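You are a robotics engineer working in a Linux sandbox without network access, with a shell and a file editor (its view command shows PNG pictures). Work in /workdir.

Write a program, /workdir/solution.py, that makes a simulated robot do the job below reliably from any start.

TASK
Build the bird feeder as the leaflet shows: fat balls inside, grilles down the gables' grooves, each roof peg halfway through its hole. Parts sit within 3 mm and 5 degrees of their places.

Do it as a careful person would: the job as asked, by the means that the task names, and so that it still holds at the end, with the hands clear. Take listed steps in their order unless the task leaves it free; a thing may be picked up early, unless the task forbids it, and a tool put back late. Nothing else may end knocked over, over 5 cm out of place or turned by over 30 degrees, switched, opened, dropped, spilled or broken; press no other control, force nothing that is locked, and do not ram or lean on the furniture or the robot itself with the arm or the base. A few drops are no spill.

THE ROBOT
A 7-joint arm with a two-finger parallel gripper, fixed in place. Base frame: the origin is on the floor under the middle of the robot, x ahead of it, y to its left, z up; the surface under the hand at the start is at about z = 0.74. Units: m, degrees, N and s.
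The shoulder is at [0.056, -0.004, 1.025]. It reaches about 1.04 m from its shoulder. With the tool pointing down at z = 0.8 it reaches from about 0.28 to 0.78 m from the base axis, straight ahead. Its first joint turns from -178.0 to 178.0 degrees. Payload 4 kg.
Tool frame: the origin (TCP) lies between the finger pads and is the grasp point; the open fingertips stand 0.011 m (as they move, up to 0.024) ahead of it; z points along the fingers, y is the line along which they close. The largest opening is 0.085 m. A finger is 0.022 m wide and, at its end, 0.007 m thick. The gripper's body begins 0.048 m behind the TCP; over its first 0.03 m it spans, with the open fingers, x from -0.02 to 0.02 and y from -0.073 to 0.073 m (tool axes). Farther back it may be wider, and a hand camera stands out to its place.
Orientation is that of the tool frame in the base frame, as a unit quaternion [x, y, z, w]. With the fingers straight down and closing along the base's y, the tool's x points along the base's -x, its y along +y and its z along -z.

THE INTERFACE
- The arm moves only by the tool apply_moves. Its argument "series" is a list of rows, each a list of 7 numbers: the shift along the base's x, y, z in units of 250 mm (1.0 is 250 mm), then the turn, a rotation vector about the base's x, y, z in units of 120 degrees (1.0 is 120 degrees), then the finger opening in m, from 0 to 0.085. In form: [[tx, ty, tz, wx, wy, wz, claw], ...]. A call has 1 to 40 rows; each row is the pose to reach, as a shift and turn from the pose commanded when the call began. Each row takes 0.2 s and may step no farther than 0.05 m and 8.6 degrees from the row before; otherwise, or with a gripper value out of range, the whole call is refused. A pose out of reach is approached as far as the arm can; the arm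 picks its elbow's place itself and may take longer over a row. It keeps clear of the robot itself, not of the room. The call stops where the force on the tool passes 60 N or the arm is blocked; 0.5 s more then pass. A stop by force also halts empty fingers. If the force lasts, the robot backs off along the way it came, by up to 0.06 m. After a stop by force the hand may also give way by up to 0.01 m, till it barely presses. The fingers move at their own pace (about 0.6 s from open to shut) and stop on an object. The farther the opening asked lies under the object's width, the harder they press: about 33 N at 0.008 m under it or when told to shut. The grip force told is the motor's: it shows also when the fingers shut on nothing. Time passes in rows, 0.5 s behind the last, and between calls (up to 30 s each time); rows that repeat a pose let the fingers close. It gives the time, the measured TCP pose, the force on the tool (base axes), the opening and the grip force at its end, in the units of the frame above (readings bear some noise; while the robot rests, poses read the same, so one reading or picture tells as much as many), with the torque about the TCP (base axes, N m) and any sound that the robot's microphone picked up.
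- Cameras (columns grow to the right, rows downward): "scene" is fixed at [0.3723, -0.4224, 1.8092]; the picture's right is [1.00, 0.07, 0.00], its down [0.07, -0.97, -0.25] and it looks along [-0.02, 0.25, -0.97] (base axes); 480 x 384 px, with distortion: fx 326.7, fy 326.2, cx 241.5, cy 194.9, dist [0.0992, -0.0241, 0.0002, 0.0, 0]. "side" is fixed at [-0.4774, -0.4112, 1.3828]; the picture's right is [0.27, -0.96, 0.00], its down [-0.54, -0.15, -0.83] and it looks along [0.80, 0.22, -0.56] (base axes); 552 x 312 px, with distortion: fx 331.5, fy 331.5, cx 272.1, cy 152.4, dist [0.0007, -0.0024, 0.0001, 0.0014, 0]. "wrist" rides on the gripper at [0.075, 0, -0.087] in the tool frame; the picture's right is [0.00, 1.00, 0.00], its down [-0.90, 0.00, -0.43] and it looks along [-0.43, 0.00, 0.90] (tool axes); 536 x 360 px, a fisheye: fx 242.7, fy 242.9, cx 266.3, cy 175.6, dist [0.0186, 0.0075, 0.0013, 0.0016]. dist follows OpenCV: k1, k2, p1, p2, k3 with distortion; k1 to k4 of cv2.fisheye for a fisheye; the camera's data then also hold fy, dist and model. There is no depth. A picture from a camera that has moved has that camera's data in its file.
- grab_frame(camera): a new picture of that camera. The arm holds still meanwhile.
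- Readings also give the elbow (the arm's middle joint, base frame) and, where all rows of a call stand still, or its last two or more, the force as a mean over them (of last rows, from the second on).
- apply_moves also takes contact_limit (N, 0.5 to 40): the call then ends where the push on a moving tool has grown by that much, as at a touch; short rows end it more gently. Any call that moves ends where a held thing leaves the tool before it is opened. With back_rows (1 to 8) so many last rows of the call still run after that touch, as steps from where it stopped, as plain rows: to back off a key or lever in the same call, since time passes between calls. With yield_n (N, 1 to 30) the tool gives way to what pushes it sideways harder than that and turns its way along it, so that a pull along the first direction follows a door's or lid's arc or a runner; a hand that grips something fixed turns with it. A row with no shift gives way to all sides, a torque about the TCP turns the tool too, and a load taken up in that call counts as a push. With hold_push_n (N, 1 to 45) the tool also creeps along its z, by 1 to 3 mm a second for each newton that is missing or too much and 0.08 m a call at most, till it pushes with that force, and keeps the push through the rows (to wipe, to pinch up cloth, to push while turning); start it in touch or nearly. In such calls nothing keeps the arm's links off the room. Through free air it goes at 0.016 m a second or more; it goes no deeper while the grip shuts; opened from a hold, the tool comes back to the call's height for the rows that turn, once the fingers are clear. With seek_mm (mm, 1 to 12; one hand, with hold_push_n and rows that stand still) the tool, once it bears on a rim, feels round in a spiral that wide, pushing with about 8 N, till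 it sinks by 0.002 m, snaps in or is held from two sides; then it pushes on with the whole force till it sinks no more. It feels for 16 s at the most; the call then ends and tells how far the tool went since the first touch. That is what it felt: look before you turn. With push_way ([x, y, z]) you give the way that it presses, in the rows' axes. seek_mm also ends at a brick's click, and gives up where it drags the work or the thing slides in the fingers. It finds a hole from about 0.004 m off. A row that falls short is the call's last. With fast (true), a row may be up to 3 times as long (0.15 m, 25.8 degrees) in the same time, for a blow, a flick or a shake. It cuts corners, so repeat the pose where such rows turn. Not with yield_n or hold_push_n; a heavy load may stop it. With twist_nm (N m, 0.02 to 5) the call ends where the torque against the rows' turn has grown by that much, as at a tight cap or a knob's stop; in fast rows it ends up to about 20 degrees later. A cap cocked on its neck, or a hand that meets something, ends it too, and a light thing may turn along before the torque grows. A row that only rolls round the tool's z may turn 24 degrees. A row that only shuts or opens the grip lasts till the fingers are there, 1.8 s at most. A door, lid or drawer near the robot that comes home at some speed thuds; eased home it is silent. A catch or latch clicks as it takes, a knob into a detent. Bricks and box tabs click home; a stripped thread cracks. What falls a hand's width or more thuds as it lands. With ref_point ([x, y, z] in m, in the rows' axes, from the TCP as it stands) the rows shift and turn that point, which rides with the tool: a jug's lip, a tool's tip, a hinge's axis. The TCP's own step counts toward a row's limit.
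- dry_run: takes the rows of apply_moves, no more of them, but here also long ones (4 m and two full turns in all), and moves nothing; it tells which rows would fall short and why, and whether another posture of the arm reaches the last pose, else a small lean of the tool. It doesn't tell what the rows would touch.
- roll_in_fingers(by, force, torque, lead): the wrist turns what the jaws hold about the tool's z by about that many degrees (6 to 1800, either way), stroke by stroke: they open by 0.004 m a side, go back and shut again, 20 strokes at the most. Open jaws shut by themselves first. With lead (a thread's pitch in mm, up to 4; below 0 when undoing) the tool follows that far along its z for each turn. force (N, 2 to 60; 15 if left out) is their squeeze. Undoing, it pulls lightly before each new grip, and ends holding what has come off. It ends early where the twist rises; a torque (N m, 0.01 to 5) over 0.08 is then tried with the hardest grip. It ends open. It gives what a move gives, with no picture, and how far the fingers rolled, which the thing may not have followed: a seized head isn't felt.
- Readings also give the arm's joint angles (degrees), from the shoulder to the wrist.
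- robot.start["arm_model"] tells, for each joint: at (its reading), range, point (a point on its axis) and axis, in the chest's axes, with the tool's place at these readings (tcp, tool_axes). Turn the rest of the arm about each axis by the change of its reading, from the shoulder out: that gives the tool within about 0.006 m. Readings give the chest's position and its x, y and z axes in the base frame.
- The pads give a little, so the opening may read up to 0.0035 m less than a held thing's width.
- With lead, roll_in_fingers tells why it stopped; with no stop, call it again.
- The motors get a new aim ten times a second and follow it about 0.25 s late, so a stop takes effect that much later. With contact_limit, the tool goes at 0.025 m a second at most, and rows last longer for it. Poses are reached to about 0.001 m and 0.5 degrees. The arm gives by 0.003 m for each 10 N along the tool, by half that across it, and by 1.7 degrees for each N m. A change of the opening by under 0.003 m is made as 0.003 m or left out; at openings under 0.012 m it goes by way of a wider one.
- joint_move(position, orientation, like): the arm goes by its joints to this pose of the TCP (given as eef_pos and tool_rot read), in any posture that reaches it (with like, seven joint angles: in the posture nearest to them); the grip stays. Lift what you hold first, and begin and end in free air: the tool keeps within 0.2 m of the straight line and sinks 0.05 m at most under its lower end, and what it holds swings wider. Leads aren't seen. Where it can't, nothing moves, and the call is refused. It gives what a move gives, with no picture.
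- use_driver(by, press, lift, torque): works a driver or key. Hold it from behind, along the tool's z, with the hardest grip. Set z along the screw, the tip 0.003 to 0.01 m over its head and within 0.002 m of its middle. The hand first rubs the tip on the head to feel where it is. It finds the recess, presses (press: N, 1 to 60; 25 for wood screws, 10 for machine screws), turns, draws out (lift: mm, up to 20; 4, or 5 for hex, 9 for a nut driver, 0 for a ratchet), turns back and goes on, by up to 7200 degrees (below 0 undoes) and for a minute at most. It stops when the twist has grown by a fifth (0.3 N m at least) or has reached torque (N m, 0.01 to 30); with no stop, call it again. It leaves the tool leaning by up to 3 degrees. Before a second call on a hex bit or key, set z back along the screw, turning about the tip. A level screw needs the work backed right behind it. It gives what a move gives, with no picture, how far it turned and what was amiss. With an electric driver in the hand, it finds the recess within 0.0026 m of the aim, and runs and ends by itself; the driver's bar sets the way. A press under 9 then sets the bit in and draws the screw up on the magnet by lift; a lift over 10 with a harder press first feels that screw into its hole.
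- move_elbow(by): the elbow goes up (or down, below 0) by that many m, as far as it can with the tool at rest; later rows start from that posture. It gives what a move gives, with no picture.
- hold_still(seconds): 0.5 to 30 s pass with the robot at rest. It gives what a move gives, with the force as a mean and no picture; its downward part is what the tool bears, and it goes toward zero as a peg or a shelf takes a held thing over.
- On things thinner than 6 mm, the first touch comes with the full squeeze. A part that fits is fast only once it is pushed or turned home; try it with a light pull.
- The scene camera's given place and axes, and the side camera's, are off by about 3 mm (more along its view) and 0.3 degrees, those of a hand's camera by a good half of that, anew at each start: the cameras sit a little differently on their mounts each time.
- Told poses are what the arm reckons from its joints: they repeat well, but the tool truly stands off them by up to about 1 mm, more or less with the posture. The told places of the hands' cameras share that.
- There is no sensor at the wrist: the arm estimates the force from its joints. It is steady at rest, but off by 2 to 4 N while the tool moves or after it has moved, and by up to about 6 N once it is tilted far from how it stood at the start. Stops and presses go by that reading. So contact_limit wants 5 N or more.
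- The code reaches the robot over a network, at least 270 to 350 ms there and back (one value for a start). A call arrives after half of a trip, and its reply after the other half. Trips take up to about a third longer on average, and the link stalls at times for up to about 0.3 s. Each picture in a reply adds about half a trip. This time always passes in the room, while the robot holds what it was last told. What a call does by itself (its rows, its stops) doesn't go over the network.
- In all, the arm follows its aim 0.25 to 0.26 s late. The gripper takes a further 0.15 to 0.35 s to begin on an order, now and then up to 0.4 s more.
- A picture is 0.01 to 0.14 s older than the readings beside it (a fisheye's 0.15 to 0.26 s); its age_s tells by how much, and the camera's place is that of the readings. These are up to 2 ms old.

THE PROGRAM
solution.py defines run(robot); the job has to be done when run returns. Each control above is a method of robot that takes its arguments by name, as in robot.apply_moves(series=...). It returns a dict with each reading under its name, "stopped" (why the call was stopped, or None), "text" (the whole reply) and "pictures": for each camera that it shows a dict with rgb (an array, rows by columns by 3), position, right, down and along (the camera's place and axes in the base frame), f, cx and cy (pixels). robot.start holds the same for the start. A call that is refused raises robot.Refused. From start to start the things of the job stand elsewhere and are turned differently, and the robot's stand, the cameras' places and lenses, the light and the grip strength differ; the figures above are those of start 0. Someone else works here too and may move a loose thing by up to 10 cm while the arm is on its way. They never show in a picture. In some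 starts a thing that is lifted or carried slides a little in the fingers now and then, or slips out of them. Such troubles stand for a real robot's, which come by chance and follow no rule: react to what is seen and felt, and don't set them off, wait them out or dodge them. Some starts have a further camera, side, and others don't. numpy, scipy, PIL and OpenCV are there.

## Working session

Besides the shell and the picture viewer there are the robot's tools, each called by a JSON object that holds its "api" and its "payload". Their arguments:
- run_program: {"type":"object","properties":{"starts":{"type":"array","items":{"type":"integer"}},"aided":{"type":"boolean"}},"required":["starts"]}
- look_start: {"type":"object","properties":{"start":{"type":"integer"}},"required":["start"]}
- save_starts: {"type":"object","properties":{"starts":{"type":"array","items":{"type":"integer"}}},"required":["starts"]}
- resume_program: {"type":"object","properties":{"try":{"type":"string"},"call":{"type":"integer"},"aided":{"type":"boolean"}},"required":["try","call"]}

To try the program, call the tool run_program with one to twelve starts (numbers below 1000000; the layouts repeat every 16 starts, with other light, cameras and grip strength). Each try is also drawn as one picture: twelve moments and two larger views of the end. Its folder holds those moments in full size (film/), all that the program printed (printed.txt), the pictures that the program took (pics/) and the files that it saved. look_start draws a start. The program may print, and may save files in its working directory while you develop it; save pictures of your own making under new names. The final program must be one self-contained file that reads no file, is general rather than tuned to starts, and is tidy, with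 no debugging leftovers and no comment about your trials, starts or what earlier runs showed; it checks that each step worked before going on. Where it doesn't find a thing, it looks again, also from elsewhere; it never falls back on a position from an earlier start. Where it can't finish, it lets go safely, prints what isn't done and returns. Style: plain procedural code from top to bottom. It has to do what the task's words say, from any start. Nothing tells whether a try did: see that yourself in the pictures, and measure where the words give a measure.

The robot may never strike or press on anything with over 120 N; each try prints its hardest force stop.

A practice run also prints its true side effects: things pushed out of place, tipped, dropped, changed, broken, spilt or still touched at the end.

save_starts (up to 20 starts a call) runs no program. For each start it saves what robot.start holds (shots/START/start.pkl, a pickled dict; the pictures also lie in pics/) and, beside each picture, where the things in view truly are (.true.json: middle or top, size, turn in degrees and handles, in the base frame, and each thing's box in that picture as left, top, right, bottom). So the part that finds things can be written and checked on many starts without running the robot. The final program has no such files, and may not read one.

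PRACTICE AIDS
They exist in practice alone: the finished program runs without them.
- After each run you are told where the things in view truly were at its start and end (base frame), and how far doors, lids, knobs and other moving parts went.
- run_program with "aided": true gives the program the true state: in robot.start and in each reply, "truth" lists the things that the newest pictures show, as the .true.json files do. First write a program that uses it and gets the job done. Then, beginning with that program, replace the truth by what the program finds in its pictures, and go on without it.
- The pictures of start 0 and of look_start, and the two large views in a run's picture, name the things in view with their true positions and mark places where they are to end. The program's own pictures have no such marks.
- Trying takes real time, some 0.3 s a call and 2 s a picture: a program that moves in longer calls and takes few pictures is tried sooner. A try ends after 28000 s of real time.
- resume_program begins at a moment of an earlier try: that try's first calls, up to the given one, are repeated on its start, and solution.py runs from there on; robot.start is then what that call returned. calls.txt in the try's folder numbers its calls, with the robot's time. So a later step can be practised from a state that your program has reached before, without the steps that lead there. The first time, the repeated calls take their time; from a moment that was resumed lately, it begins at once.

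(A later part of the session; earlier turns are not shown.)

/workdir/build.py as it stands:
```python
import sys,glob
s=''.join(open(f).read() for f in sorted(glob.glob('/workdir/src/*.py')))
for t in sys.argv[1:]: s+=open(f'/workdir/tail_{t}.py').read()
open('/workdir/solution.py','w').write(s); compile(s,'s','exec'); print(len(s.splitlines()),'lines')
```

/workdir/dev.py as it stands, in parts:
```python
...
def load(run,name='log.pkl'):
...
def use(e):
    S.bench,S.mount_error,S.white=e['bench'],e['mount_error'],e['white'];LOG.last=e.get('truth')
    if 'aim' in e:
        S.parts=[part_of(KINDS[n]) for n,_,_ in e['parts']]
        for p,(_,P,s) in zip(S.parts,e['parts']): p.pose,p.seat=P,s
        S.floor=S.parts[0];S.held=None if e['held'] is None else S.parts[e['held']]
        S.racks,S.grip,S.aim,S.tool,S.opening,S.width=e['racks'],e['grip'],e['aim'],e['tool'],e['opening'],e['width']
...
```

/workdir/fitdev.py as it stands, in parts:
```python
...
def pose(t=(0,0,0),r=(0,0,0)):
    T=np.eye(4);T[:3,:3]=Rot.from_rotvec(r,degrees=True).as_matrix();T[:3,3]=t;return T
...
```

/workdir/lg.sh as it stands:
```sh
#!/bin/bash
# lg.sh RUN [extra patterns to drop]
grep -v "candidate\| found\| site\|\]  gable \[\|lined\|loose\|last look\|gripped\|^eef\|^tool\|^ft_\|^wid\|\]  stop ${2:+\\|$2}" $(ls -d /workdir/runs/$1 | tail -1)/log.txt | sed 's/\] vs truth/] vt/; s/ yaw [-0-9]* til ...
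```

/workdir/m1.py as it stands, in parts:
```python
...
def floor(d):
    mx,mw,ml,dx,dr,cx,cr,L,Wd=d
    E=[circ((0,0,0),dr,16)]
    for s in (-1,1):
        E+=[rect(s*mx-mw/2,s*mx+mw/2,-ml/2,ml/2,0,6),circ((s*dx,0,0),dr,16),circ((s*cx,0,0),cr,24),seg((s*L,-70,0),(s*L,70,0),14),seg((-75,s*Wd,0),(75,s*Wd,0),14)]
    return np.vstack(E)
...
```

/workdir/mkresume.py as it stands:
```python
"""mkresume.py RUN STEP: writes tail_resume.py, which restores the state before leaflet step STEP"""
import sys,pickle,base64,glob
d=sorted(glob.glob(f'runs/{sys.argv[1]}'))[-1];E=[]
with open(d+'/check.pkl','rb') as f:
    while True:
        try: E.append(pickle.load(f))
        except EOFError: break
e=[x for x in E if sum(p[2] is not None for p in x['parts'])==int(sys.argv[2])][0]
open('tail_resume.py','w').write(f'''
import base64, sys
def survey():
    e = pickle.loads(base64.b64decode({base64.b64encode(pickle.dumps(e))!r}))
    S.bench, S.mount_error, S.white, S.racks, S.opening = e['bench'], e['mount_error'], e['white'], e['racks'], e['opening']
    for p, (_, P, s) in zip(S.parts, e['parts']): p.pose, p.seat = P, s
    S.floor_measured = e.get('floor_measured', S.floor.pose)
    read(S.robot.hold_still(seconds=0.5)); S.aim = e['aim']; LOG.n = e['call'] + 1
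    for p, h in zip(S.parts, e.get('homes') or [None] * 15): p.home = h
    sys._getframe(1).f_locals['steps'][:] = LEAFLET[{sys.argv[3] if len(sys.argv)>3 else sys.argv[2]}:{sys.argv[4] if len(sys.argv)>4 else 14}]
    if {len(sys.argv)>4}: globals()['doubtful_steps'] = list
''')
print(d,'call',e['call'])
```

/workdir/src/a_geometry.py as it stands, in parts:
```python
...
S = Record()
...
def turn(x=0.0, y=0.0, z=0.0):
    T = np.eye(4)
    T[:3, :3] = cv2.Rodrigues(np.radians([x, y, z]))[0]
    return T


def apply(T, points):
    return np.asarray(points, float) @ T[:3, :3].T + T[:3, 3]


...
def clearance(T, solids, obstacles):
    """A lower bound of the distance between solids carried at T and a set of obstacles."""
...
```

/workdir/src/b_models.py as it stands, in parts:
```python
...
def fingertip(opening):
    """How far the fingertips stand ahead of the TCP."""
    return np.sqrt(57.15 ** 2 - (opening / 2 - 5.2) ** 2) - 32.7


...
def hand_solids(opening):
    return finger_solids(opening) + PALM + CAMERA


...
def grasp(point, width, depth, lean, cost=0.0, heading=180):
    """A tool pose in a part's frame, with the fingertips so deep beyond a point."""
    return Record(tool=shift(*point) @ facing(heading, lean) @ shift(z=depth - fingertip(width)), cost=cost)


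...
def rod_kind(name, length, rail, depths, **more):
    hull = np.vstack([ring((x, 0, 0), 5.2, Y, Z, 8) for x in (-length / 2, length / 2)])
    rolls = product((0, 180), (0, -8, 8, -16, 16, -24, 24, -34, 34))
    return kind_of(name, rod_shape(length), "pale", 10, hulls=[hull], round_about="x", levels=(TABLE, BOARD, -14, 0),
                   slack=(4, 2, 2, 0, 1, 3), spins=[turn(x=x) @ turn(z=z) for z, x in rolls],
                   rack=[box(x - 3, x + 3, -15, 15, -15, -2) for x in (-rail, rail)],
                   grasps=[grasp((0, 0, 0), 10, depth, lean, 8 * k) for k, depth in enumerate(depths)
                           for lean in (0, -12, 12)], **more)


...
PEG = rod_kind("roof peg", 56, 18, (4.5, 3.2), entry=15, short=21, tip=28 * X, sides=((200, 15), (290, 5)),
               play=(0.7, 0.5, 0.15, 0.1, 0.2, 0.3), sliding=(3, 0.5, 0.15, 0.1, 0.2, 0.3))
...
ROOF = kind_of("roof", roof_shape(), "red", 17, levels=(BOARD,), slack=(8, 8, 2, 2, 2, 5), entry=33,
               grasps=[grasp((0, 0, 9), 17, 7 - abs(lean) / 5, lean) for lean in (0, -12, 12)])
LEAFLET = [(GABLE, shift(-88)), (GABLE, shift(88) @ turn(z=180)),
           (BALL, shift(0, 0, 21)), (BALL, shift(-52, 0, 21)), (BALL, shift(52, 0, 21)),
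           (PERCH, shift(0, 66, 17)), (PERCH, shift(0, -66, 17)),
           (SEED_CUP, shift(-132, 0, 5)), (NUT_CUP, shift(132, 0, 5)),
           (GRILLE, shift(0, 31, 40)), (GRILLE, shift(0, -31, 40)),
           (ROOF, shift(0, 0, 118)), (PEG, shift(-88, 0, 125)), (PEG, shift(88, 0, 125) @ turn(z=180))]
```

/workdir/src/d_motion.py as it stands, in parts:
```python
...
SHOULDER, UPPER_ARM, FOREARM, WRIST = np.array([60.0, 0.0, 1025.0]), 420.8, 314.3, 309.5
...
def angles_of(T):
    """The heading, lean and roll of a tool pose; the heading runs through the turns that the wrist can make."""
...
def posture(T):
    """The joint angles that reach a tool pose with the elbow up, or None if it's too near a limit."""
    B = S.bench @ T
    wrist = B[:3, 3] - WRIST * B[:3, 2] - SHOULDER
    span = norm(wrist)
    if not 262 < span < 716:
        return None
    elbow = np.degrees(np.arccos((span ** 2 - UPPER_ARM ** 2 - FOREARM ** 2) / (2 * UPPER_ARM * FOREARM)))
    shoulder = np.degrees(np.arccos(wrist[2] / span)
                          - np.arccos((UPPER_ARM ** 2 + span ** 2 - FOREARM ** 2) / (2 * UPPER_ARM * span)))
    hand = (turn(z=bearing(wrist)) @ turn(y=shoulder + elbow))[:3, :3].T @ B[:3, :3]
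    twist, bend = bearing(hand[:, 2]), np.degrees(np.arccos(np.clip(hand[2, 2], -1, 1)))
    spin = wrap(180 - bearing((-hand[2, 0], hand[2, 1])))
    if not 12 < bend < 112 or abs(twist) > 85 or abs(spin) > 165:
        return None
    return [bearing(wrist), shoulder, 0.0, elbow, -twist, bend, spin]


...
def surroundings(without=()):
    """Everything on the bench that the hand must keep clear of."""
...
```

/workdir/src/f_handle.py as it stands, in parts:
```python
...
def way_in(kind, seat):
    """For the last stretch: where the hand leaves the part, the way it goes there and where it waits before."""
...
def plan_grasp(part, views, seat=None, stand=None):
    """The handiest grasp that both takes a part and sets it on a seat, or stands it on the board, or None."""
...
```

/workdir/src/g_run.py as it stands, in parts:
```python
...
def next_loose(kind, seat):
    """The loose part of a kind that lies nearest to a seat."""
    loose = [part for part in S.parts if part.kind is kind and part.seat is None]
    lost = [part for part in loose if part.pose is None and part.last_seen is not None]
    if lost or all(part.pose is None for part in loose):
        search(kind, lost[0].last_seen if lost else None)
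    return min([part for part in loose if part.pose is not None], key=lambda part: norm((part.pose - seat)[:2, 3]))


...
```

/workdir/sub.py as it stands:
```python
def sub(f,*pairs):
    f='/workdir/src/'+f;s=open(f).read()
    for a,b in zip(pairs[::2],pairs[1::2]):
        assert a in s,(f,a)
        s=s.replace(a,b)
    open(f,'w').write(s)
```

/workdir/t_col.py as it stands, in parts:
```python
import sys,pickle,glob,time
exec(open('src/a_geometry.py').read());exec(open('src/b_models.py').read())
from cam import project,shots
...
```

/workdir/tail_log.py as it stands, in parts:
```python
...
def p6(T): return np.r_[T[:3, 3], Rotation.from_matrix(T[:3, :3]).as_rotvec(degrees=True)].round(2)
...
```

View /workdir/start0/pics/000_scene.png

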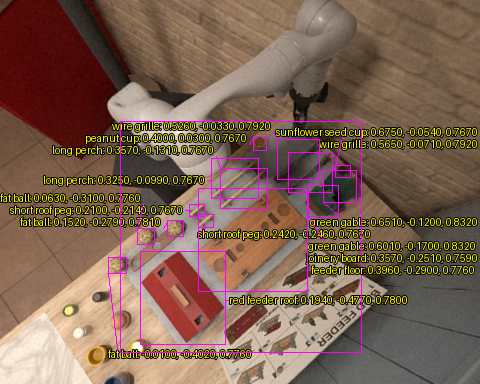

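```bash
cd /workdir && cat > t_peg.py <<'EOF'
from dev import *
import dev
for run_ in ('017_start213','017_start219'):
    try: E=load(run_,'check.pkl')
    except Exception as ex: print(run_,ex); continue
    e=E[-1]; use(e); S.floor_measured=S.floor.pose
    print(run_, len(E), 'bench', p6(S.bench))
    for p in S.parts:
        if p.kind is PEG: print(p6(p.pose), p6(S.bench@p.pose)[:3], p.seat is not None)
    for p in S.parts:
        if p.kind is PEG and p.seat is None:
            obst=surroundings([p])
            for depth in (4.5,3.2):
              for lean in (0,-12,12,-22,22):
                for z,x in product((0,180),(0,-8,8,-16,16,-24,24)):
                    T=p.pose@turn(x=x)@turn(z=z)@grasp((0,0,0),10,depth,lean).tool
                    B=S.bench@T; span=norm(B[:3,3]-WRIST*B[:3,2]-SHOULDER)
                    if span>238 and depth==4.5 and z==0:
                        print('  depth',depth,'lean',lean,'z',z,'roll',x,'angles',angles_of(T).round(),'span',round(span),'clear',round(clearance(T,hand_solids(26),obst),1),round(clearance(T,hand_solids(18),obst),1), posture(T) and np.round(posture(T)))
EOF
python t_peg.py
```

```text
017_start213 13 bench [435.98  76.64 776.    -0.    -0.   -90.06]
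[  80.42 -141.25  -10.86   -0.      0.48    0.68] [294.65  -3.63 765.14] False
[  80.11 -186.8   -11.68   -1.71   -0.   -179.83] [249.1   -3.28 764.32] False
  depth 4.5 lean 0 z 0 roll 0 angles [181.   0.   0.] span 245 clear 1.0 1.9 None
  depth 4.5 lean 0 z 0 roll -8 angles [181.   0.   8.] span 288 clear -13.4 -12.5 [ -1.  28.   0. 137.  -1.  23. -88.]
  depth 4.5 lean 0 z 0 roll -16 angles [181.   0.  16.] span 330 clear -11.6 -11.6 [ -1.  32.   0. 129.  -0.  34. -88.]
  depth 4.5 lean 0 z 0 roll -24 angles [181.   0.  24.] span 371 clear -17.2 -17.2 [ -1.  37.   0. 122.   0.  45. -89.]
  depth 4.5 lean -12 z 0 roll 0 angles [181. -12.  -0.] span 250 clear 1.2 2.1 None
  depth 4.5 lean -12 z 0 roll -8 angles [182. -11.   8.] span 292 clear -13.4 -12.5 [  13.   30.    0.  136.   22.   26. -122.]
  depth 4.5 lean -12 z 0 roll -16 angles [182. -11.  16.] span 333 clear -12.8 -12.8 [  11.   34.    0.  129.   14.   36. -112.]
  depth 4.5 lean -12 z 0 roll -24 angles [183. -11.  24.] span 372 clear -18.3 -18.3 [  10.   38.    0.  121.   11.   46. -106.]
  depth 4.5 lean 12 z 0 roll 0 angles [181.  12.   0.] span 255 clear 1.0 1.9 None
  depth 4.5 lean 12 z 0 roll -8 angles [180.  12.   8.] span 296 clear -13.4 -12.5 [-15.  30.   0. 135. -22.  27. -54.]
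  depth 4.5 lean 12 z 0 roll -16 angles [179.  12.  16.] span 336 clear -12.7 -12.7 [-13.  34.   0. 128. -14.  37. -65.]
  depth 4.5 lean 12 z 0 roll -24 angles [178.  12.  24.] span 375 clear -18.3 -18.3 [-11.  39.   0. 121. -10.  47. -72.]
  depth 4.5 lean -22 z 0 roll 0 angles [181. -22.  -0.] span 265 clear 1.4 2.3 [  27.   32.    0.  141.   50.   26. -164.]
  depth 4.5 lean -22 z 0 roll -8 angles [182. -21.   8.] span 303 clear -13.4 -12.5 [  23.   34.    0.  134.   33.   32. -142.]
  depth 4.5 lean -22 z 0 roll -16 angles [184. -21.  16.] span 341 clear -9.9 -9.9 [  20.   37.    0.  127.   23.   41. -128.]
  depth 4.5 lean -22 z 0 roll -24 angles [186. -20.  25.] span 377 clear -15.1 -15.1 [  18.   41.    0.  120.   18.   49. -119.]
  depth 4.5 lean 22 z 0 roll 0 angles [181.  22.   0.] span 273 clear 1.0 1.9 [-29.  32.   0. 140. -46.  27. -16.]
  depth 4.5 lean 22 z 0 roll -8 angles [179.  22.   8.] span 310 clear -10.7 -10.7 [-25.  34.   0. 133. -31.  34. -37.]
  depth 4.5 lean 22 z 0 roll -16 angles [178.  22.  16.] span 347 clear -8.2 -8.2 [-22.  37.   0. 126. -22.  42. -50.]
  depth 4.5 lean 22 z 0 roll -24 angles [176.  21.  25.] span 383 clear -13.8 -11.3 [-20.  42.   0. 119. -17.  50. -60.]
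  depth 4.5 lean 0 z 0 roll 8 angles [360.  -1.  -8.] span 244 clear 4.0 4.0 None
  depth 4.5 lean 0 z 0 roll 16 angles [360.  -1. -16.] span 286 clear 2.8 3.5 [ -2.  30.   0. 137.  -1.  28.  93.]
  depth 4.5 lean 0 z 0 roll 24 angles [360.  -1. -24.] span 326 clear 0.4 1.6 [ -2.  35.   0. 130.  -1.  39.  92.]
  depth 4.5 lean -12 z 0 roll 8 angles [359. -13.  -8.] span 253 clear 3.2 3.3 None
  depth 4.5 lean -12 z 0 roll 16 angles [359. -13. -16.] span 293 clear 0.7 1.4 [-16.  32.   0. 136. -16.  32. 119.]
  depth 4.5 lean -12 z 0 roll 24 angles [358. -12. -24.] span 331 clear -1.6 -0.4 [-14.  37.   0. 129. -11.  41. 111.]
  depth 4.5 lean 12 z 0 roll 8 angles [361.  11.  -8.] span 248 clear 3.4 3.3 None
  depth 4.5 lean 12 z 0 roll 16 angles [362.  11. -16.] span 289 clear 1.1 1.8 [ 12.  32.   0. 137.  15.  30.  66.]
  depth 4.5 lean 12 z 0 roll 24 angles [363.  10. -24.] span 327 clear -1.3 0.0 [ 11.  36.   0. 130.  10.  40.  73.]
  depth 4.5 lean -22 z 0 roll 8 angles [359. -23.  -8.] span 270 clear 1.6 1.8 [-30.  33.   0. 140. -34.  30. 151.]
  depth 4.5 lean -22 z 0 roll 16 angles [357. -23. -16.] span 305 clear -0.9 -0.1 [-26.  36.   0. 134. -24.  37. 135.]
  depth 4.5 lean -22 z 0 roll 24 angles [356. -22. -25.] span 341 clear -3.1 -1.8 [-23.  40.   0. 127. -18.  45. 124.]
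  depth 4.5 lean 22 z 0 roll 8 angles [362.  21.  -8.] span 262 clear 2.0 2.2 None
  depth 4.5 lean 22 z 0 roll 16 angles [363.  20. -16.] span 298 clear -0.5 0.2 [ 23.  35.   0. 135.  24.  35.  48.]
  depth 4.5 lean 22 z 0 roll 24 angles [365.  20. -25.] span 334 clear -2.8 -1.5 [ 20.  39.   0. 128.  18.  43.  59.]
017_start219 12 bench [432.68 124.84 776.    -0.    -0.   -90.22]
[  78.33 -183.33  -12.22   -0.25   -0.   -179.31] [249.05  47.2  763.78] False
[  78.62 -137.82  -12.99   -0.01    1.94    0.45] [294.56  46.74 763.01] False
  depth 4.5 lean 0 z 0 roll 8 angles [361.  -0.  -8.] span 248 clear 4.0 4.0 None
  depth 4.5 lean 0 z 0 roll 16 angles [361.  -0. -16.] span 289 clear 2.4 3.1 [ 10.  31.   0. 137.  -6.  29.  86.]
  depth 4.5 lean 0 z 0 roll 24 angles [361.  -0. -24.] span 329 clear -0.0 1.2 [  8.  35.   0. 129.  -5.  39.  87.]
  depth 4.5 lean -12 z 0 roll 8 angles [360. -12.  -8.] span 242 clear 2.9 3.0 None
  depth 4.5 lean -12 z 0 roll 16 angles [359. -12. -16.] span 283 clear 0.3 1.0 [ -4.  32.   0. 138. -22.  29. 115.]
  depth 4.5 lean -12 z 0 roll 24 angles [358. -11. -24.] span 323 clear -2.0 -0.8 [ -4.  36.   0. 130. -17.  39. 107.]
  depth 4.5 lean 12 z 0 roll 8 angles [362.  12.  -8.] span 267 clear 2.9 3.1 [ 26.  29.   0. 141.  18.  24.  47.]
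  depth 4.5 lean 12 z 0 roll 16 angles [362.  12. -16.] span 304 clear 0.4 1.1 [ 23.  33.   0. 134.   9.  33.  61.]
  depth 4.5 lean 12 z 0 roll 24 angles [363.  11. -24.] span 342 clear -2.0 -0.7 [ 20.  37.   0. 127.   5.  42.  68.]
  depth 4.5 lean -22 z 0 roll 8 angles [359. -22.  -8.] span 248 clear 1.2 1.4 None
  depth 4.5 lean -22 z 0 roll 16 angles [358. -22. -16.] span 286 clear -1.3 -0.5 [-16.  35.   0. 137. -32.  33. 134.]
  depth 4.5 lean -22 z 0 roll 24 angles [356. -21. -25.] span 324 clear -3.5 -2.2 [-14.  39.   0. 130. -24.  42. 122.]
  depth 4.5 lean 22 z 0 roll 0 angles [361.  22.  -0.] span 257 clear 3.7 3.4 None
  depth 4.5 lean 22 z 0 roll 8 angles [362.  22.  -8.] span 290 clear 1.3 1.5 [ 36.  33.   0. 137.  25.  32.  32.]
  depth 4.5 lean 22 z 0 roll 16 angles [364.  21. -16.] span 323 clear -1.2 -0.5 [ 32.  36.   0. 130.  17.  39.  46.]
  depth 4.5 lean 22 z 0 roll 24 angles [365.  21. -25.] span 356 clear -3.5 -2.2 [ 29.  40.   0. 124.  12.  47.  56.]
  depth 4.5 lean 0 z 0 roll 0 angles [180.   2.   0.] span 247 clear 4.0 4.0 None
  depth 4.5 lean 0 z 0 roll -8 angles [181.   2.   8.] span 290 clear 3.9 4.0 [  7.  29.   0. 136.  -8.  22. -90.]
  depth 4.5 lean 0 z 0 roll -16 angles [181.   2.  16.] span 332 clear -0.4 0.5 [  6.  33.   0. 129.  -6.  34. -90.]
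  depth 4.5 lean 0 z 0 roll -24 angles [181.   2.  24.] span 372 clear -12.6 -11.7 [  6.  38.   0. 121.  -6.  45. -90.]
  depth 4.5 lean -12 z 0 roll 0 angles [180. -10.  -0.] span 264 clear 3.4 3.3 [  24.   28.    0.  141.   32.   17. -145.]
  depth 4.5 lean -12 z 0 roll -8 angles [181. -10.   8.] span 304 clear 2.5 2.6 [  21.   31.    0.  134.   15.   27. -123.]
  depth 4.5 lean -12 z 0 roll -16 angles [182. -10.  16.] span 343 clear -0.1 0.6 [  18.   34.    0.  127.    8.   37. -113.]
  depth 4.5 lean -12 z 0 roll -24 angles [183.  -9.  24.] span 382 clear -6.4 -4.4 [  16.   39.    0.  119.    5.   47. -107.]
  depth 4.5 lean 12 z 0 roll 0 angles [180.  14.   0.] span 244 clear 3.4 3.3 None
  depth 4.5 lean 12 z 0 roll -8 angles [180.  14.   8.] span 287 clear 1.8 1.9 [ -7.  31.   0. 137. -31.  25. -54.]
  depth 4.5 lean 12 z 0 roll -16 angles [179.  14.  16.] span 328 clear -3.4 -1.3 [ -6.  34.   0. 129. -21.  35. -66.]
  depth 4.5 lean 12 z 0 roll -24 angles [178.  13.  24.] span 368 clear -14.3 -12.3 [ -5.  39.   0. 122. -16.  45. -73.]
  depth 4.5 lean -22 z 0 roll 0 angles [180. -20.  -0.] span 287 clear 3.5 3.1 [  34.   32.    0.  137.   38.   28. -160.]
  depth 4.5 lean -22 z 0 roll -8 angles [182. -20.   8.] span 323 clear 0.8 1.0 [  30.   34.    0.  130.   24.   35. -141.]
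  depth 4.5 lean -22 z 0 roll 8 angles [179. -20.  -8.] span 253 clear 0.8 1.0 None
  depth 4.5 lean -22 z 0 roll -16 angles [184. -19.  16.] span 358 clear -1.7 -1.0 [  27.   38.    0.  124.   17.   43. -128.]
  depth 4.5 lean -22 z 0 roll -24 angles [186. -19.  24.] span 393 clear -10.5 -8.5 [  24.   42.    0.  117.   12.   51. -119.]
  depth 4.5 lean 22 z 0 roll 0 angles [180.  24.   0.] span 254 clear 2.9 2.5 None
  depth 4.5 lean 22 z 0 roll -8 angles [179.  24.   8.] span 293 clear 0.2 0.4 [-17.  35.   0. 136. -42.  32. -34.]
  depth 4.5 lean 22 z 0 roll -16 angles [178.  23.  16.] span 332 clear -8.3 -6.2 [-15.  38.   0. 129. -30.  40. -49.]
  depth 4.5 lean 22 z 0 roll -24 angles [176.  23.  25.] span 370 clear -14.6 -12.2 [-13.  42.   0. 122. -24.  48. -60.]
```

```bash
cd /workdir && python - <<'EOF'
from sub import sub
sub('b_models.py', 'rolls = product((0, 180), (0, -8, 8, -16, 16, -24, 24, -34, 34))', 'rolls = product((0, 180), (0, -4, 4, -8, 8, -12, 12, -17, 17, -24, 24, -34, 34))',
 'for lean in (0, -12, 12)], **more)', 'for lean in (0, -12, 12, -22, 22)], **more)')
sub('d_motion.py','if not 262 < span < 716:','if not 250 < span < 716:')
EOF
cat > t_peg.py <<'EOF'
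from dev import *
for run_ in ('017_start213','017_start219'):
    E=load(run_,'check.pkl')
    e=E[-1]; use(e); S.floor_measured=S.floor.pose
    roof=[p for p in S.parts if p.kind is ROOF][0]; roof.seat=LEAFLET[11][1]; roof.pose=S.floor.pose@roof.seat
    for p in S.parts:
        if p.kind is PEG and p.seat is None:
            for _,seat in LEAFLET[12:]:
                t=time.time();plan=plan_grasp(p,[],seat)
                if plan is None: print(run_,p6(p.pose),seat[0,3],None); continue
                T=p.pose@plan.spin@plan.hold; L=way_in(PEG,seat)[0]@plan.last@plan.hold
                print(run_,p6(p.pose)[:3],seat[0,3],'cost',round(plan.cost,1),'take',angles_of(T).round(),np.round(posture(T)),'gap',round(clearance(T,hand_solids(plan.opening),surroundings([p])),1),plan.opening,'land',angles_of(L).round(),round(clearance(L,hand_solids(17),surroundings([p])),1),'depth',round(apply(plan.hold,fingertip(10)*Z)[2],1),round(time.time()-t,1))
EOF
python t_peg.py
```

```text
017_start213 [  80.42 -141.25  -10.86] -88.0 cost 43.5 take [181. -12.  -0.] [  15.   27.    0.  144.   44.   16. -148.] gap 2.0 26 land [180. -12.  -0.] 1.4 depth -4.4 0.5
017_start213 [  80.42 -141.25  -10.86] 88.0 cost 43.5 take [181. -12.  -0.] [  15.   27.    0.  144.   44.   16. -148.] gap 2.0 26 land [360. -12.   0.] 1.4 depth -4.4 0.4
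017_start213 [  80.11 -186.8   -11.68] -88.0 cost 31.6 take [180.   1.  12.] [ -2.  28.   0. 141.  -2.  23. -86.] gap 4.0 26 land [360.   0.   0.] 2.1 depth -4.5 0.5
017_start213 [  80.11 -186.8   -11.68] 88.0 cost 31.6 take [180.   1.  12.] [ -2.  28.   0. 141.  -2.  23. -86.] gap 4.0 26 land [180.   0.  -0.] 2.1 depth -4.5 0.4
017_start219 [  78.33 -183.33  -12.22] -88.0 cost 32.4 take [181.   0.  12.] [ 10.  29.   0. 140.  -6.  23. -94.] gap 3.7 26 land [360.  -0.   0.] 2.1 depth -4.5 0.4
017_start219 [  78.33 -183.33  -12.22] 88.0 cost 32.4 take [181.   0.  12.] [ 10.  29.   0. 140.  -6.  23. -94.] gap 3.7 26 land [180.   0.  -0.] 2.1 depth -4.5 0.4
017_start219 [  78.62 -137.82  -12.99] -88.0 cost 42.0 take [180. -10.  -0.] [  24.   28.    0.  141.   32.   17. -145.] gap 2.4 26 land [180. -12.  -0.] 1.4 depth -4.4 0.3
017_start219 [  78.62 -137.82  -12.99] 88.0 cost 42.0 take [180. -10.  -0.] [  24.   28.    0.  141.   32.   17. -145.] gap 2.4 26 land [360. -12.   0.] 1.4 depth -4.4 0.4
```

```bash
cd /workdir && python - <<'EOF'
from sub import sub
sub('g_run.py', '''    """The loose part of a kind that lies nearest to a seat."""''','''    """The loose part of a kind that lies nearest to a seat; one that has given trouble has to wait."""''',
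'''    return min([part for part in loose if part.pose is not None], key=lambda part: norm((part.pose - seat)[:2, 3]))''',
'''    return min([part for part in loose if part.pose is not None],
               key=lambda part: norm((part.pose - seat)[:2, 3]) + 40 * part.looks)''')
EOF
python mkresume.py 017_start213 12 && python build.py log resume
```

```text
runs/017_start213 call 498
1503 lines
```

{"api": "resume_program", "payload": {"try": "017_start213", "call": 498, "aided": true}}

```text
start 213: the program ran to its end; ended at 1246 s after 113 calls; force stops 0; side effects: none; picture: runs/021_start213/film.png
truly, at the start (base frame, m): green gable middle [0.495, 0.375, 0.832], turned -90.0 degrees; wire grille middle [0.4, 0.349, 0.792], turned -90.0 degrees; short roof peg middle [0.295, -0.003, 0.767], turned -90.0 degrees; long perch middle [0.295, 0.16, 0.767], turned -90.0 degrees; sunflower seed cup middle [0.265, 0.455, 0.763], turned 133.0 degrees; green gable middle [0.495, 0.305, 0.832], turned 90.0 degrees; wire grille middle [0.345, 0.349, 0.792], turned -90.0 degrees; short roof peg middle [0.25, -0.003, 0.767], turned -90.0 degrees; long perch middle [0.25, 0.16, 0.767], turned -90.0 degrees; peanut cup middle [0.177, 0.298, 0.76], turned 102.0 degrees; fat ball middle [0.255, -0.09, 0.781], turned -90.0 degrees; fat ball middle [0.218, -0.283, 0.776], turned 29.0 degrees; fat ball middle [0.39, -0.319, 0.764], turned 8.0 degrees; red feeder roof middle [0.425, -0.2, 0.78], turned 0.0 degrees
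truly, at the end (base frame, m): green gable middle [0.435, -0.012, 0.839], turned -90.0 degrees; wire grille middle [0.465, 0.077, 0.816], turned 90.0 degrees; short roof peg middle [0.435, -0.013, 0.9], turned -90.0 degrees; long perch middle [0.5, 0.076, 0.793], turned 90.0 degrees; sunflower seed cup middle [0.435, 0.208, 0.781], turned 53.0 degrees; green gable middle [0.434, 0.164, 0.838], turned 90.0 degrees; wire grille middle [0.403, 0.077, 0.816], turned -90.0 degrees; short roof peg middle [0.434, 0.163, 0.9], turned 90.0 degrees; long perch middle [0.368, 0.076, 0.793], turned 90.0 degrees; peanut cup middle [0.434, -0.056, 0.781], turned -121.0 degrees; fat ball middle [0.435, 0.075, 0.797], turned -31.0 degrees; fat ball middle [0.435, 0.023, 0.797], turned -90.0 degrees; fat ball middle [0.435, 0.127, 0.797], turned 38.0 degrees; red feeder roof middle [0.434, 0.076, 0.884], turned 90.0 degrees; joinery board middle [0.38, 0.075, 0.759], turned -90.0 degrees; feeder floor middle [0.435, 0.075, 0.776], turned -90.0 degrees
The feeder is built.
```

```bash
cd /workdir && ./lg.sh '021_start213' | tail -40; python build.py log
```

```text
[499/0] ===== roof peg [-88. 0. 125.] call 499 real 566 cpu 1 clock 998.7
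[503/2] located roof peg [79.36 -141.08 -9.85 -0.  -0.  0.21] 0.71 0.78 vs truth [-0.4 -0.2 -0.8] t 0
[503/2] plan 46.6 [180.21 12. -0.] 26
[510/3]  short [147.4 -81.4 -88.21 0.44 -0.16 -122.31] [-65.77 -96.3 147.21] [302.44 11.98 0.13] [-50.1, 18.2, -37.9, 144.9, -0.4, 23.3, -76.1] clock:
wi
[510/3] TROUBLE the arm fell short
[521/5] located roof peg [80.04 -185.91 -9.54 0.02 0. -179.8] 0.67 0.76 vs truth [0.2 -0. -0.5] t 0
[521/5] plan 31.7 [180.2 -0.01 12.] 26
[530/7] grip [-1.11 -0. 0.05 -0. 0.15 0.09] 0.63 [-1.13 -0. 0.04 -0.01 0.53 0.25] 0.67 vs truth [1.3 0.6 -0.3] t 9
[532/8] grip [-1.13 0. 0.04 0. 0.13 0.1] 0.64 [-1.14 -0. -0.03 -0. 0.9 0.13] 0.67 vs truth [1.3 0.6 -0.8] t 9
[541/9] grip [-1.29 0.06 -0.04 -0. 0.01 0.02] 0.56 [-1.34 -0.08 0.03 -0.03 0.46 0.42] 0.58 vs truth [1.7 0.3 -1.2] t 9
[541/9]  gives [1.12 -0.14 -0.01] vt [-1.2 0.4 -0.2] t 0
[543/9] put 0 -7.82 [7.83 0.24 -0.86] [0.04 -0.03 0.05] [-1.0, 1.2, -1.5] False False
[552/9] pushed [-0.09 0.5 -0.1 0.2 -0.08 -0.15] [-0.8, 0.0, 0.2] False
[557/11] located roof peg [-86.99 -1.51 123.36 0.2 0.08 -0.04] 0.72 0.6 vs truth [-0.6 0.6 -0.6] t 0
[557/11] FITTED roof peg 1.6 0.2 TRUE [-86.4 -2.1 124.] t 0 floor [1.6 -1. 0.]
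[557/11] ===== roof peg [88. 0. 125.] call 557 real 659 cpu 5 clock 1126.7
[561/13] located roof peg [80.07 -141.57 -9.92 0.  0.  -0.09] 0.71 0.78 vs truth [0.3 0.3 -0.9] t 0
[561/13] plan 43.0 [359.91 -12.  0.] 26
[569/15] grip [-0.59 0.05 0.07 0. 0.09 -0.09] 0.57 [-0.73 -0.04 0.26 -0.01 0.36 0.08] 0.6 vs truth [0.6 0.1 -1.5] t 2
[571/16] grip [-0.74 0.17 0.07 -0. 0.11 -0.04] 0.5 [-0.78 0.22 0.11 -0.1 0.75 -0.2] 0.52 vs truth [0.6 0.1 -1.5] t 2
[576/17] grip [0.1 0.08 0. -0. 0.01 0.01] 0.53 [0.19 -0.08 -0.09 0.26 0.23 0.22] 0.56 vs truth [-0. -0. -1.8] t 2
[576/17]  gives [1.33 -0.15 0.08] vt [1.6 0.5 -0.6] t 0
[578/17] put 0 -6.12 [6.02 -0.34 0.07] [-0.02 -0.29 -0.15] [-0.1, -4.5, -0.6] False False
[587/17] pushed [-0.37 -0.06 -0.2 -0.15 -0.08 -0.08] [-0.1, -1.2, 0.8] False
[592/19] located roof peg [89.93 -1.45 123.63 -0.13 0.28 -179.89] 0.68 0.67 vs truth [0.3 -0.6 -0.4] t 1
[592/19] FITTED roof peg 2.4 0.3 TRUE [89.6 -0.9 124.] t 1 floor [1.6 -1. 0.]
[600/23] LAST perch [0. 0. 0. 0. 0. 0.] 0.0 TRUE [0.6 64. 17.] t 0 floor [1.6 -1. 0.]
[600/23] LAST perch [0. 0. 0. 0. 0. 0.] 0.0 TRUE [0.7 -68. 17.] t 0 floor [1.6 -1. 0.]
[600/23] LAST sunflower seed cup [-1.27 -0.21 0.01 0. -0. 0.02] 0.57 TRUE [-131.4 -1.1 5.] t 0 floor [1.6 -1. 0.]
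[600/23] LAST peanut cup [-0.55 -0.77 -0.06 0.01 0.02 0.] 0.89 TRUE [132.6 -1.8 5.] t 0 floor [1.6 -1. 0.]
[600/23] LAST roof peg [0.3 -0.22 -0.84 0. -0.23 0.46] 0.6 TRUE [-86.4 -2.1 124.] t 0 floor [1.6 -1. 0.]
[600/23] LAST roof peg [1.73 -0.06 -1.13 0. 0.13 -0.08] 0.54 TRUE [89.6 -0.9 124.] t 1 floor [1.6 -1. 0.]
[600/23] ===== perch [0. 66. 17.] call 600 real 736 cpu 8 clock 1220.1
[604/25] located perch [1.37 65.03 17.56 0.19 0.01 0.06] 0.91 0.88 vs truth [0.8 1. 0.6] t 0
[604/25] FITTED perch 0.4 0.1 TRUE [0.6 64. 17.] t 0 floor [1.6 -1. 0.]
[604/25] ===== perch [0. -66. 17.] call 604 real 742 cpu 8 clock 1228.5
[609/27] located perch [1.37 -67.33 16.54 0.18 0.01 -0.03] 0.79 0.82 vs truth [0.7 0.7 -0.5] t 0
[609/27] FITTED perch 1.0 0.1 TRUE [0.7 -68. 17.] t 0 floor [1.6 -1. 0.]
[611/27] END real 751 cpu 9 clock 1245.6
1492 lines
```

View /workdir/runs/021_start213/film.png

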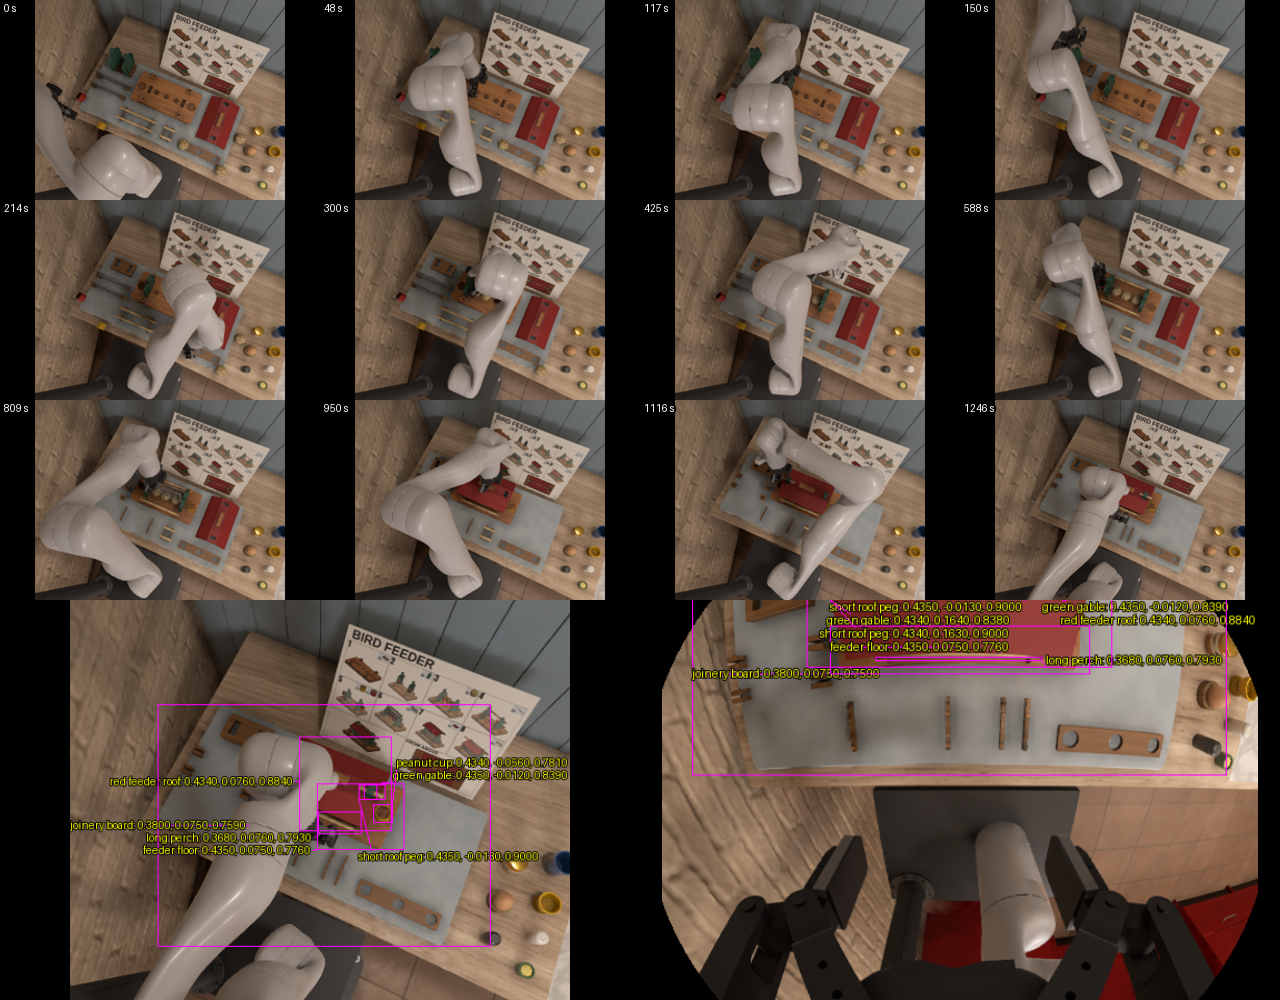

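```bash
cd /workdir && grep -A8 "short \[" runs/021_start213/log.txt | cut -c1-260 | head -20; sed -n 505,514p runs/021_start213/calls.txt | cut -c1-330; grep -l "fell short" runs/01[789]*/log.txt
```

```text
[510/3]  short [147.4 -81.4 -88.21 0.44 -0.16 -122.31] [-65.77 -96.3 147.21] [302.44 11.98 0.13] [-50.1, 18.2, -37.9, 144.9, -0.4, 23.3, -76.1] clock: 1026.0
eef_pos: [0.2582, -0.0048, 0.835]
tool_rot: [0.704, -0.703, -0.072, -0.071]
ft_force: [0.3, -1.6, -0.1]
ft_torque: [0.11, 0.03, 0.03]
wi
[510/3] TROUBLE the arm fell short
[514/3]  stop stopped in row 19: the of 19 limit 7 [0.4, -0.6, 2.0] [0.07, 0.14, 0.29]
[521/5]  loose [80.06 -185.59 -8.21 7.57 0.17 -178.91] 0.74 plain 0.67
505 1012.6 s grab_frame
506 1015.7 s apply_moves
507 1017.3 s apply_moves
508 1018.6 s apply_moves
509 1020.6 s apply_moves
510 1026.0 s apply_moves
511 1028.9 s apply_moves
512 1030.8 s apply_moves
513 1031.9 s apply_moves
514 1036.8 s apply_moves
runs/017_start208/log.txt
runs/017_start212/log.txt
runs/017_start214/log.txt
runs/017_start215/log.txt
runs/017_start217/log.txt
runs/017_start219/log.txt
```

```bash
cd /workdir && ls runs/021_start213 runs/021_start213/film; grep -B3 -A1 "fell short" runs/017_start{208,212,214,215,217,219}/log.txt | cut -c1-230 | head -60; cat runs/021_start213/printed.txt | head
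```

```text
runs/021_start213:
calls.txt
check.pkl
film
film.png
log.pkl
log.txt
pics
printed.txt
solution.py

runs/021_start213/film:
00_0s.png
01_48s.png
02_117s.png
03_150s.png
04_214s.png
05_300s.png
06_425s.png
07_588s.png
08_809s.png
09_950s.png
10_1116s.png
11_1246s.png
runs/017_start208/log.txt-[1032/138] TROUBLE the grille doesn't go in
runs/017_start208/log.txt-[1035/138]  !! stopped in row 9: the held thing left the tool; the commanded pose is now the measured one [] [2.3, 1.0, 1.6]
runs/017_start208/log.txt-[1035/138] TROUBLE stopped in row 9: the held thing left the tool; the commanded pose is now the measured one
runs/017_start208/log.txt:[1037/138] TROUBLE the arm fell short
runs/017_start208/log.txt:[1039/138] TROUBLE the arm fell short
runs/017_start208/log.txt:[1041/138] TROUBLE the arm fell short
runs/017_start208/log.txt:[1043/138] TROUBLE the arm fell short
runs/017_start208/log.txt:[1045/138] TROUBLE the arm fell short
runs/017_start208/log.txt:[1047/138] TROUBLE the arm fell short
runs/017_start208/log.txt-[1054/138] END real 2190 cpu 97 clock 1735.9
--
runs/017_start212/log.txt-[44/18]  lined [0.27 -0.02 18.84] [-0. -0.04 0.11]
runs/017_start212/log.txt-[46/19] grip [-0.03 -0.06 0.12 -0.03 0.02 -0.08] 0.48 [0.01 -0.2 0.32 0.14 0.08 -0.4] 0.48 vs truth [0.9 0.4 -0.9] yaw 180 tilt 0
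runs/017_start212/log.txt-[48/19] put 0 -0.25 [0.05 0.15 -0.26] [-0. -0.04 0.11] [-1.9, 1.6, 5.5] False False
runs/017_start212/log.txt:[52/19] TROUBLE the arm fell short
runs/017_start212/log.txt-[58/21]  loose [-88.19 -2.31 -0.9 0.  0.03 -0.1] 0.64 plain 0.63
--
runs/017_start214/log.txt-[44/18]  lined [0.05 0.14 18.35] [0.28 -0.08 -0.05]
runs/017_start214/log.txt-[46/19] grip [0.38 -0.07 0.21 0.02 0.27 -0.02] 0.54 [0.41 0.02 0.37 -0.1 0.35 -0.15] 0.55 vs truth [0.9 -0.1 -0.7] yaw 180 tilt 1
runs/017_start214/log.txt-[48/19] put 0 0.04 [-0.13 0.04 0.04] [-0.04 0.05 -0.09] [0.4, -1.2, 6.0] False False
runs/017_start214/log.txt:[55/20] TROUBLE the arm fell short
runs/017_start214/log.txt-[61/22]  loose [-87.84 -1.92 -0.52 0.03 -0.25 0.13] 0.63 plain 0.63
--
runs/017_start215/log.txt-[793/122] plan 4.0 [181.05 0.61 -0.76] 20
runs/017_start215/log.txt-[795/123] last look [-0.01 0.44 -0.03 -0.02 -0. 0.05] 0.65 vs truth [40.2 8.3 -1.4] yaw -0 tilt 9
runs/017_start215/log.txt-[798/123] gripped 5.3 18.9 [0.11 1.75 0. 0.42 -0.12 -0.72]
runs/017_start215/log.txt:[799/123] TROUBLE the arm fell short
runs/017_start215/log.txt:[801/123] TROUBLE the arm fell short
runs/017_start215/log.txt-[809/123]  !! stopped in row 16: the held thing left the tool; the commanded pose is now the measured one [] [-0.5, -0.8, 1.2]
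--
runs/017_start217/log.txt-[550/115] TROUBLE the grille doesn't go in
runs/017_start217/log.txt-[554/115]  !! stopped in row 4: the force on the tool passed its limit at 60 N (the readings are from after the stop); the commanded pose is now the measured one [] [-2.0, 0.9, 5.4]
runs/017_start217/log.txt-[554/115] TROUBLE stopped in row 4: the force on the tool passed its limit at 60 N (the readings are from after the stop); the commanded pose is now the measured one
runs/017_start217/log.txt:[556/115] TROUBLE the arm fell short
runs/017_start217/log.txt:[558/115] TROUBLE the arm fell short
runs/017_start217/log.txt:[560/115] TROUBLE the arm fell short
runs/017_start217/log.txt:[562/115] TROUBLE the arm fell short
runs/017_start217/log.txt:[564/115] TROUBLE the arm fell short
runs/017_start217/log.txt:[566/115] TROUBLE the arm fell short
runs/017_start217/log.txt:[568/115] TROUBLE the arm fell short
runs/017_start217/log.txt-[575/115] END real 1554 cpu 88 clock 1194.5
--
runs/017_start219/log.txt-[388/103] plan 1.8 [270.14 -0. -0.] 33
runs/017_start219/log.txt-[390/104] last look [0.23 -0.6 -0.01 0.07 0.06 0.] 0.68 vs truth [0.1 -0.5 -1.] yaw -0 tilt 0
runs/017_start219/log.txt-[393/104] gripped 17.9 39.2 [-0.35 0.81 -0.3 -0.16 -0.17 0.16]
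runs/017_start219/log.txt:[396/104] TROUBLE the arm fell short
runs/017_start219/log.txt-[408/106]  loose [275.45 -3.75 12.87 0.48 0.01 89.88] 0.72 plain 0.72
The feeder is built.
```

```bash
cd /workdir && cat moves.py; timeout 500 python moves.py '01[4-7]*' 2>&1 | tail -40
```

```text
"""things that jumped while not held"""
exec(open('dev.py').read())
for d in sorted(glob.glob(f'/workdir/runs/{sys.argv[1]}')):
    E=[]
    with open(d+'/log.pkl','rb') as f:
        while True:
            try: E.append(pickle.load(f))
            except EOFError: break
    seen={};names=set()
    for i,e in enumerate(E):
        S.bench=E[-1]['bench']
        for n,P,t in local_truth(e['truth']):
            p=P[:3,3];old=seen.setdefault(n,[])
            if not any(norm(p-q)<5 for q in old):
                if i>13 and p[2]<60 and not (abs(p[0])<160 and abs(p[1])<80 and 'floor' not in n): print(d[-8:],i,e['call'],n,p.round(),'tilt',t,'known',len(old))
                old.append(p)
    if len(sys.argv)>2: print(d[-8:],{n:v[0].round().tolist() for n,v in seen.items() if not any(n==x[0] for x in TRUE.values())})
start217 45 154 green butter pot [ 545. -194.  -22.] tilt 0 known 0
start218 46 195 green butter pot [ 545. -192.  -22.] tilt 0 known 0
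start219 48 161 green butter pot [ 545. -191.  -22.] tilt 0 known 0
start219 106 385 red feeder roof [282. -36.   4.] tilt 0 known 1
start223 46 147 green butter pot [ 547. -193.  -22.] tilt 0 known 0
start223 125 633 wire grille [-277.  -37.   31.] tilt 169 known 15
start208 107 577 wire grille [-300.  -39.   33.] tilt 13 known 8
start208 123 830 wire grille [-260.  -37.   16.] tilt 0 known 17
start210 46 152 green butter pot [ 544. -195.  -22.] tilt 0 known 0
start210 118 487 wire grille [ -3. -82.   8.] tilt 39 known 16
start210 118 487 long perch [  2. -97.   6.] tilt 26 known 11
start210 119 496 wire grille [ -2. -94.   0.] tilt 56 known 17
start210 119 496 long perch [   0. -108.    5.] tilt 25 known 12
start210 144 636 wire grille [ -2. -98.   6.] tilt 45 known 19
start210 144 636 long perch [   9. -125.  -11.] tilt 67 known 13
start211 46 166 green butter pot [ 547. -196.  -22.] tilt 0 known 0
start211 154 1322 red feeder roof [281.  -9.   4.] tilt 0 known 3
start212 107 508 feeder floor [-6. -4.  0.] tilt 0 known 1
start213 38 122 wooden egg rest [457. -76. -27.] tilt 0 known 0
start213 72 250 sunflower seed cup [ -80. -197.   31.] tilt 3 known 1
start213 73 258 sunflower seed cup [ -81. -198.   -9.] tilt 0 known 2
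start214 46 155 green butter pot [ 544. -195.  -22.] tilt 0 known 0
start215 46 157 green butter pot [ 544. -197.  -22.] tilt 0 known 0
start215 96 509 wire grille [-303.  -40.   16.] tilt 0 known 7
start215 123 814 wire grille [-34. -99.  11.] tilt 74 known 21
start215 123 814 feeder floor [25.  7.  0.] tilt 0 known 1
start216 77 328 sunflower seed cup [ -81. -195.   32.] tilt 2 known 1
start216 78 336 sunflower seed cup [ -81. -195.   -9.] tilt 0 known 2
start217 45 148 green butter pot [ 545. -194.  -22.] tilt 0 known 0
start217 72 238 sunflower seed cup [ -82. -194.   32.] tilt 3 known 1
start217 73 246 sunflower seed cup [ -85. -193.   -9.] tilt 0 known 2
start218 45 167 green butter pot [ 545. -192.  -22.] tilt 0 known 0
start218 123 492 short roof peg [204.  23. -19.] tilt 104 known 9
start218 134 538 short roof peg [234. -22. -19.] tilt 24 known 10
start218 139 549 wooden egg rest [454. -73. -27.] tilt 0 known 0
start219 46 168 green butter pot [ 546. -191.  -22.] tilt 0 known 0
start219 128 787 green gable [195.  34.   6.] tilt 90 known 18
start219 128 787 wire grille [  1. -87.   8.] tilt 39 known 17
start219 128 787 long perch [ -5. -97.   8.] tilt 41 known 10
start223 46 154 green butter pot [ 547. -193.  -22.] tilt 0 known 0
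```

```bash
cd /workdir && grep -h "has moved\|isn't where" runs/01[0-9]*/log.txt | sed 's/^\[[0-9/]*\] //' | sort | uniq -c; grep -l "has moved\|isn't where" runs/0*/log.txt | tr '\n' ' '; timeout 500 python moves.py '01[4-7]*' 2>&1 | grep -v "butter\|egg rest" | head -30
```

```text
      1  raise Trouble("the floor has moved")
      4 <run_path>.Trouble: the floor has moved
     28 TROUBLE the floor has moved
      5 TROUBLE the grille has moved
      5 TROUBLE the grille isn't where it was
      1 TROUBLE the roof isn't where it was
      2 TROUBLE the roof peg isn't where it was
runs/013_start0/log.txt runs/016_start209/log.txt runs/016_start214/log.txt runs/016_start218/log.txt runs/016_start219/log.txt runs/017_start215/log.txt runs/017_start218/log.txt runs/017_start219/log.txt runs/018_start211/log.txt start209 96 358 wire grille [-266.  -90.   29.] tilt 10 known 6
start219 106 385 red feeder roof [282. -36.   4.] tilt 0 known 1
start223 125 633 wire grille [-277.  -37.   31.] tilt 169 known 15
start208 107 577 wire grille [-300.  -39.   33.] tilt 13 known 8
start208 123 830 wire grille [-260.  -37.   16.] tilt 0 known 17
start210 118 487 wire grille [ -3. -82.   8.] tilt 39 known 16
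start210 118 487 long perch [  2. -97.   6.] tilt 26 known 11
start210 119 496 wire grille [ -2. -94.   0.] tilt 56 known 17
start210 119 496 long perch [   0. -108.    5.] tilt 25 known 12
start210 144 636 wire grille [ -2. -98.   6.] tilt 45 known 19
start210 144 636 long perch [   9. -125.  -11.] tilt 67 known 13
start211 154 1322 red feeder roof [281.  -9.   4.] tilt 0 known 3
start212 107 508 feeder floor [-6. -4.  0.] tilt 0 known 1
start213 72 250 sunflower seed cup [ -80. -197.   31.] tilt 3 known 1
start213 73 258 sunflower seed cup [ -81. -198.   -9.] tilt 0 known 2
start215 96 509 wire grille [-303.  -40.   16.] tilt 0 known 7
start215 123 814 wire grille [-34. -99.  11.] tilt 74 known 21
start215 123 814 feeder floor [25.  7.  0.] tilt 0 known 1
start216 77 328 sunflower seed cup [ -81. -195.   32.] tilt 2 known 1
start216 78 336 sunflower seed cup [ -81. -195.   -9.] tilt 0 known 2
start217 72 238 sunflower seed cup [ -82. -194.   32.] tilt 3 known 1
start217 73 246 sunflower seed cup [ -85. -193.   -9.] tilt 0 known 2
start218 123 492 short roof peg [204.  23. -19.] tilt 104 known 9
start218 134 538 short roof peg [234. -22. -19.] tilt 24 known 10
start219 128 787 green gable [195.  34.   6.] tilt 90 known 18
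start219 128 787 wire grille [  1. -87.   8.] tilt 39 known 17
start219 128 787 long perch [ -5. -97.   8.] tilt 41 known 10
```

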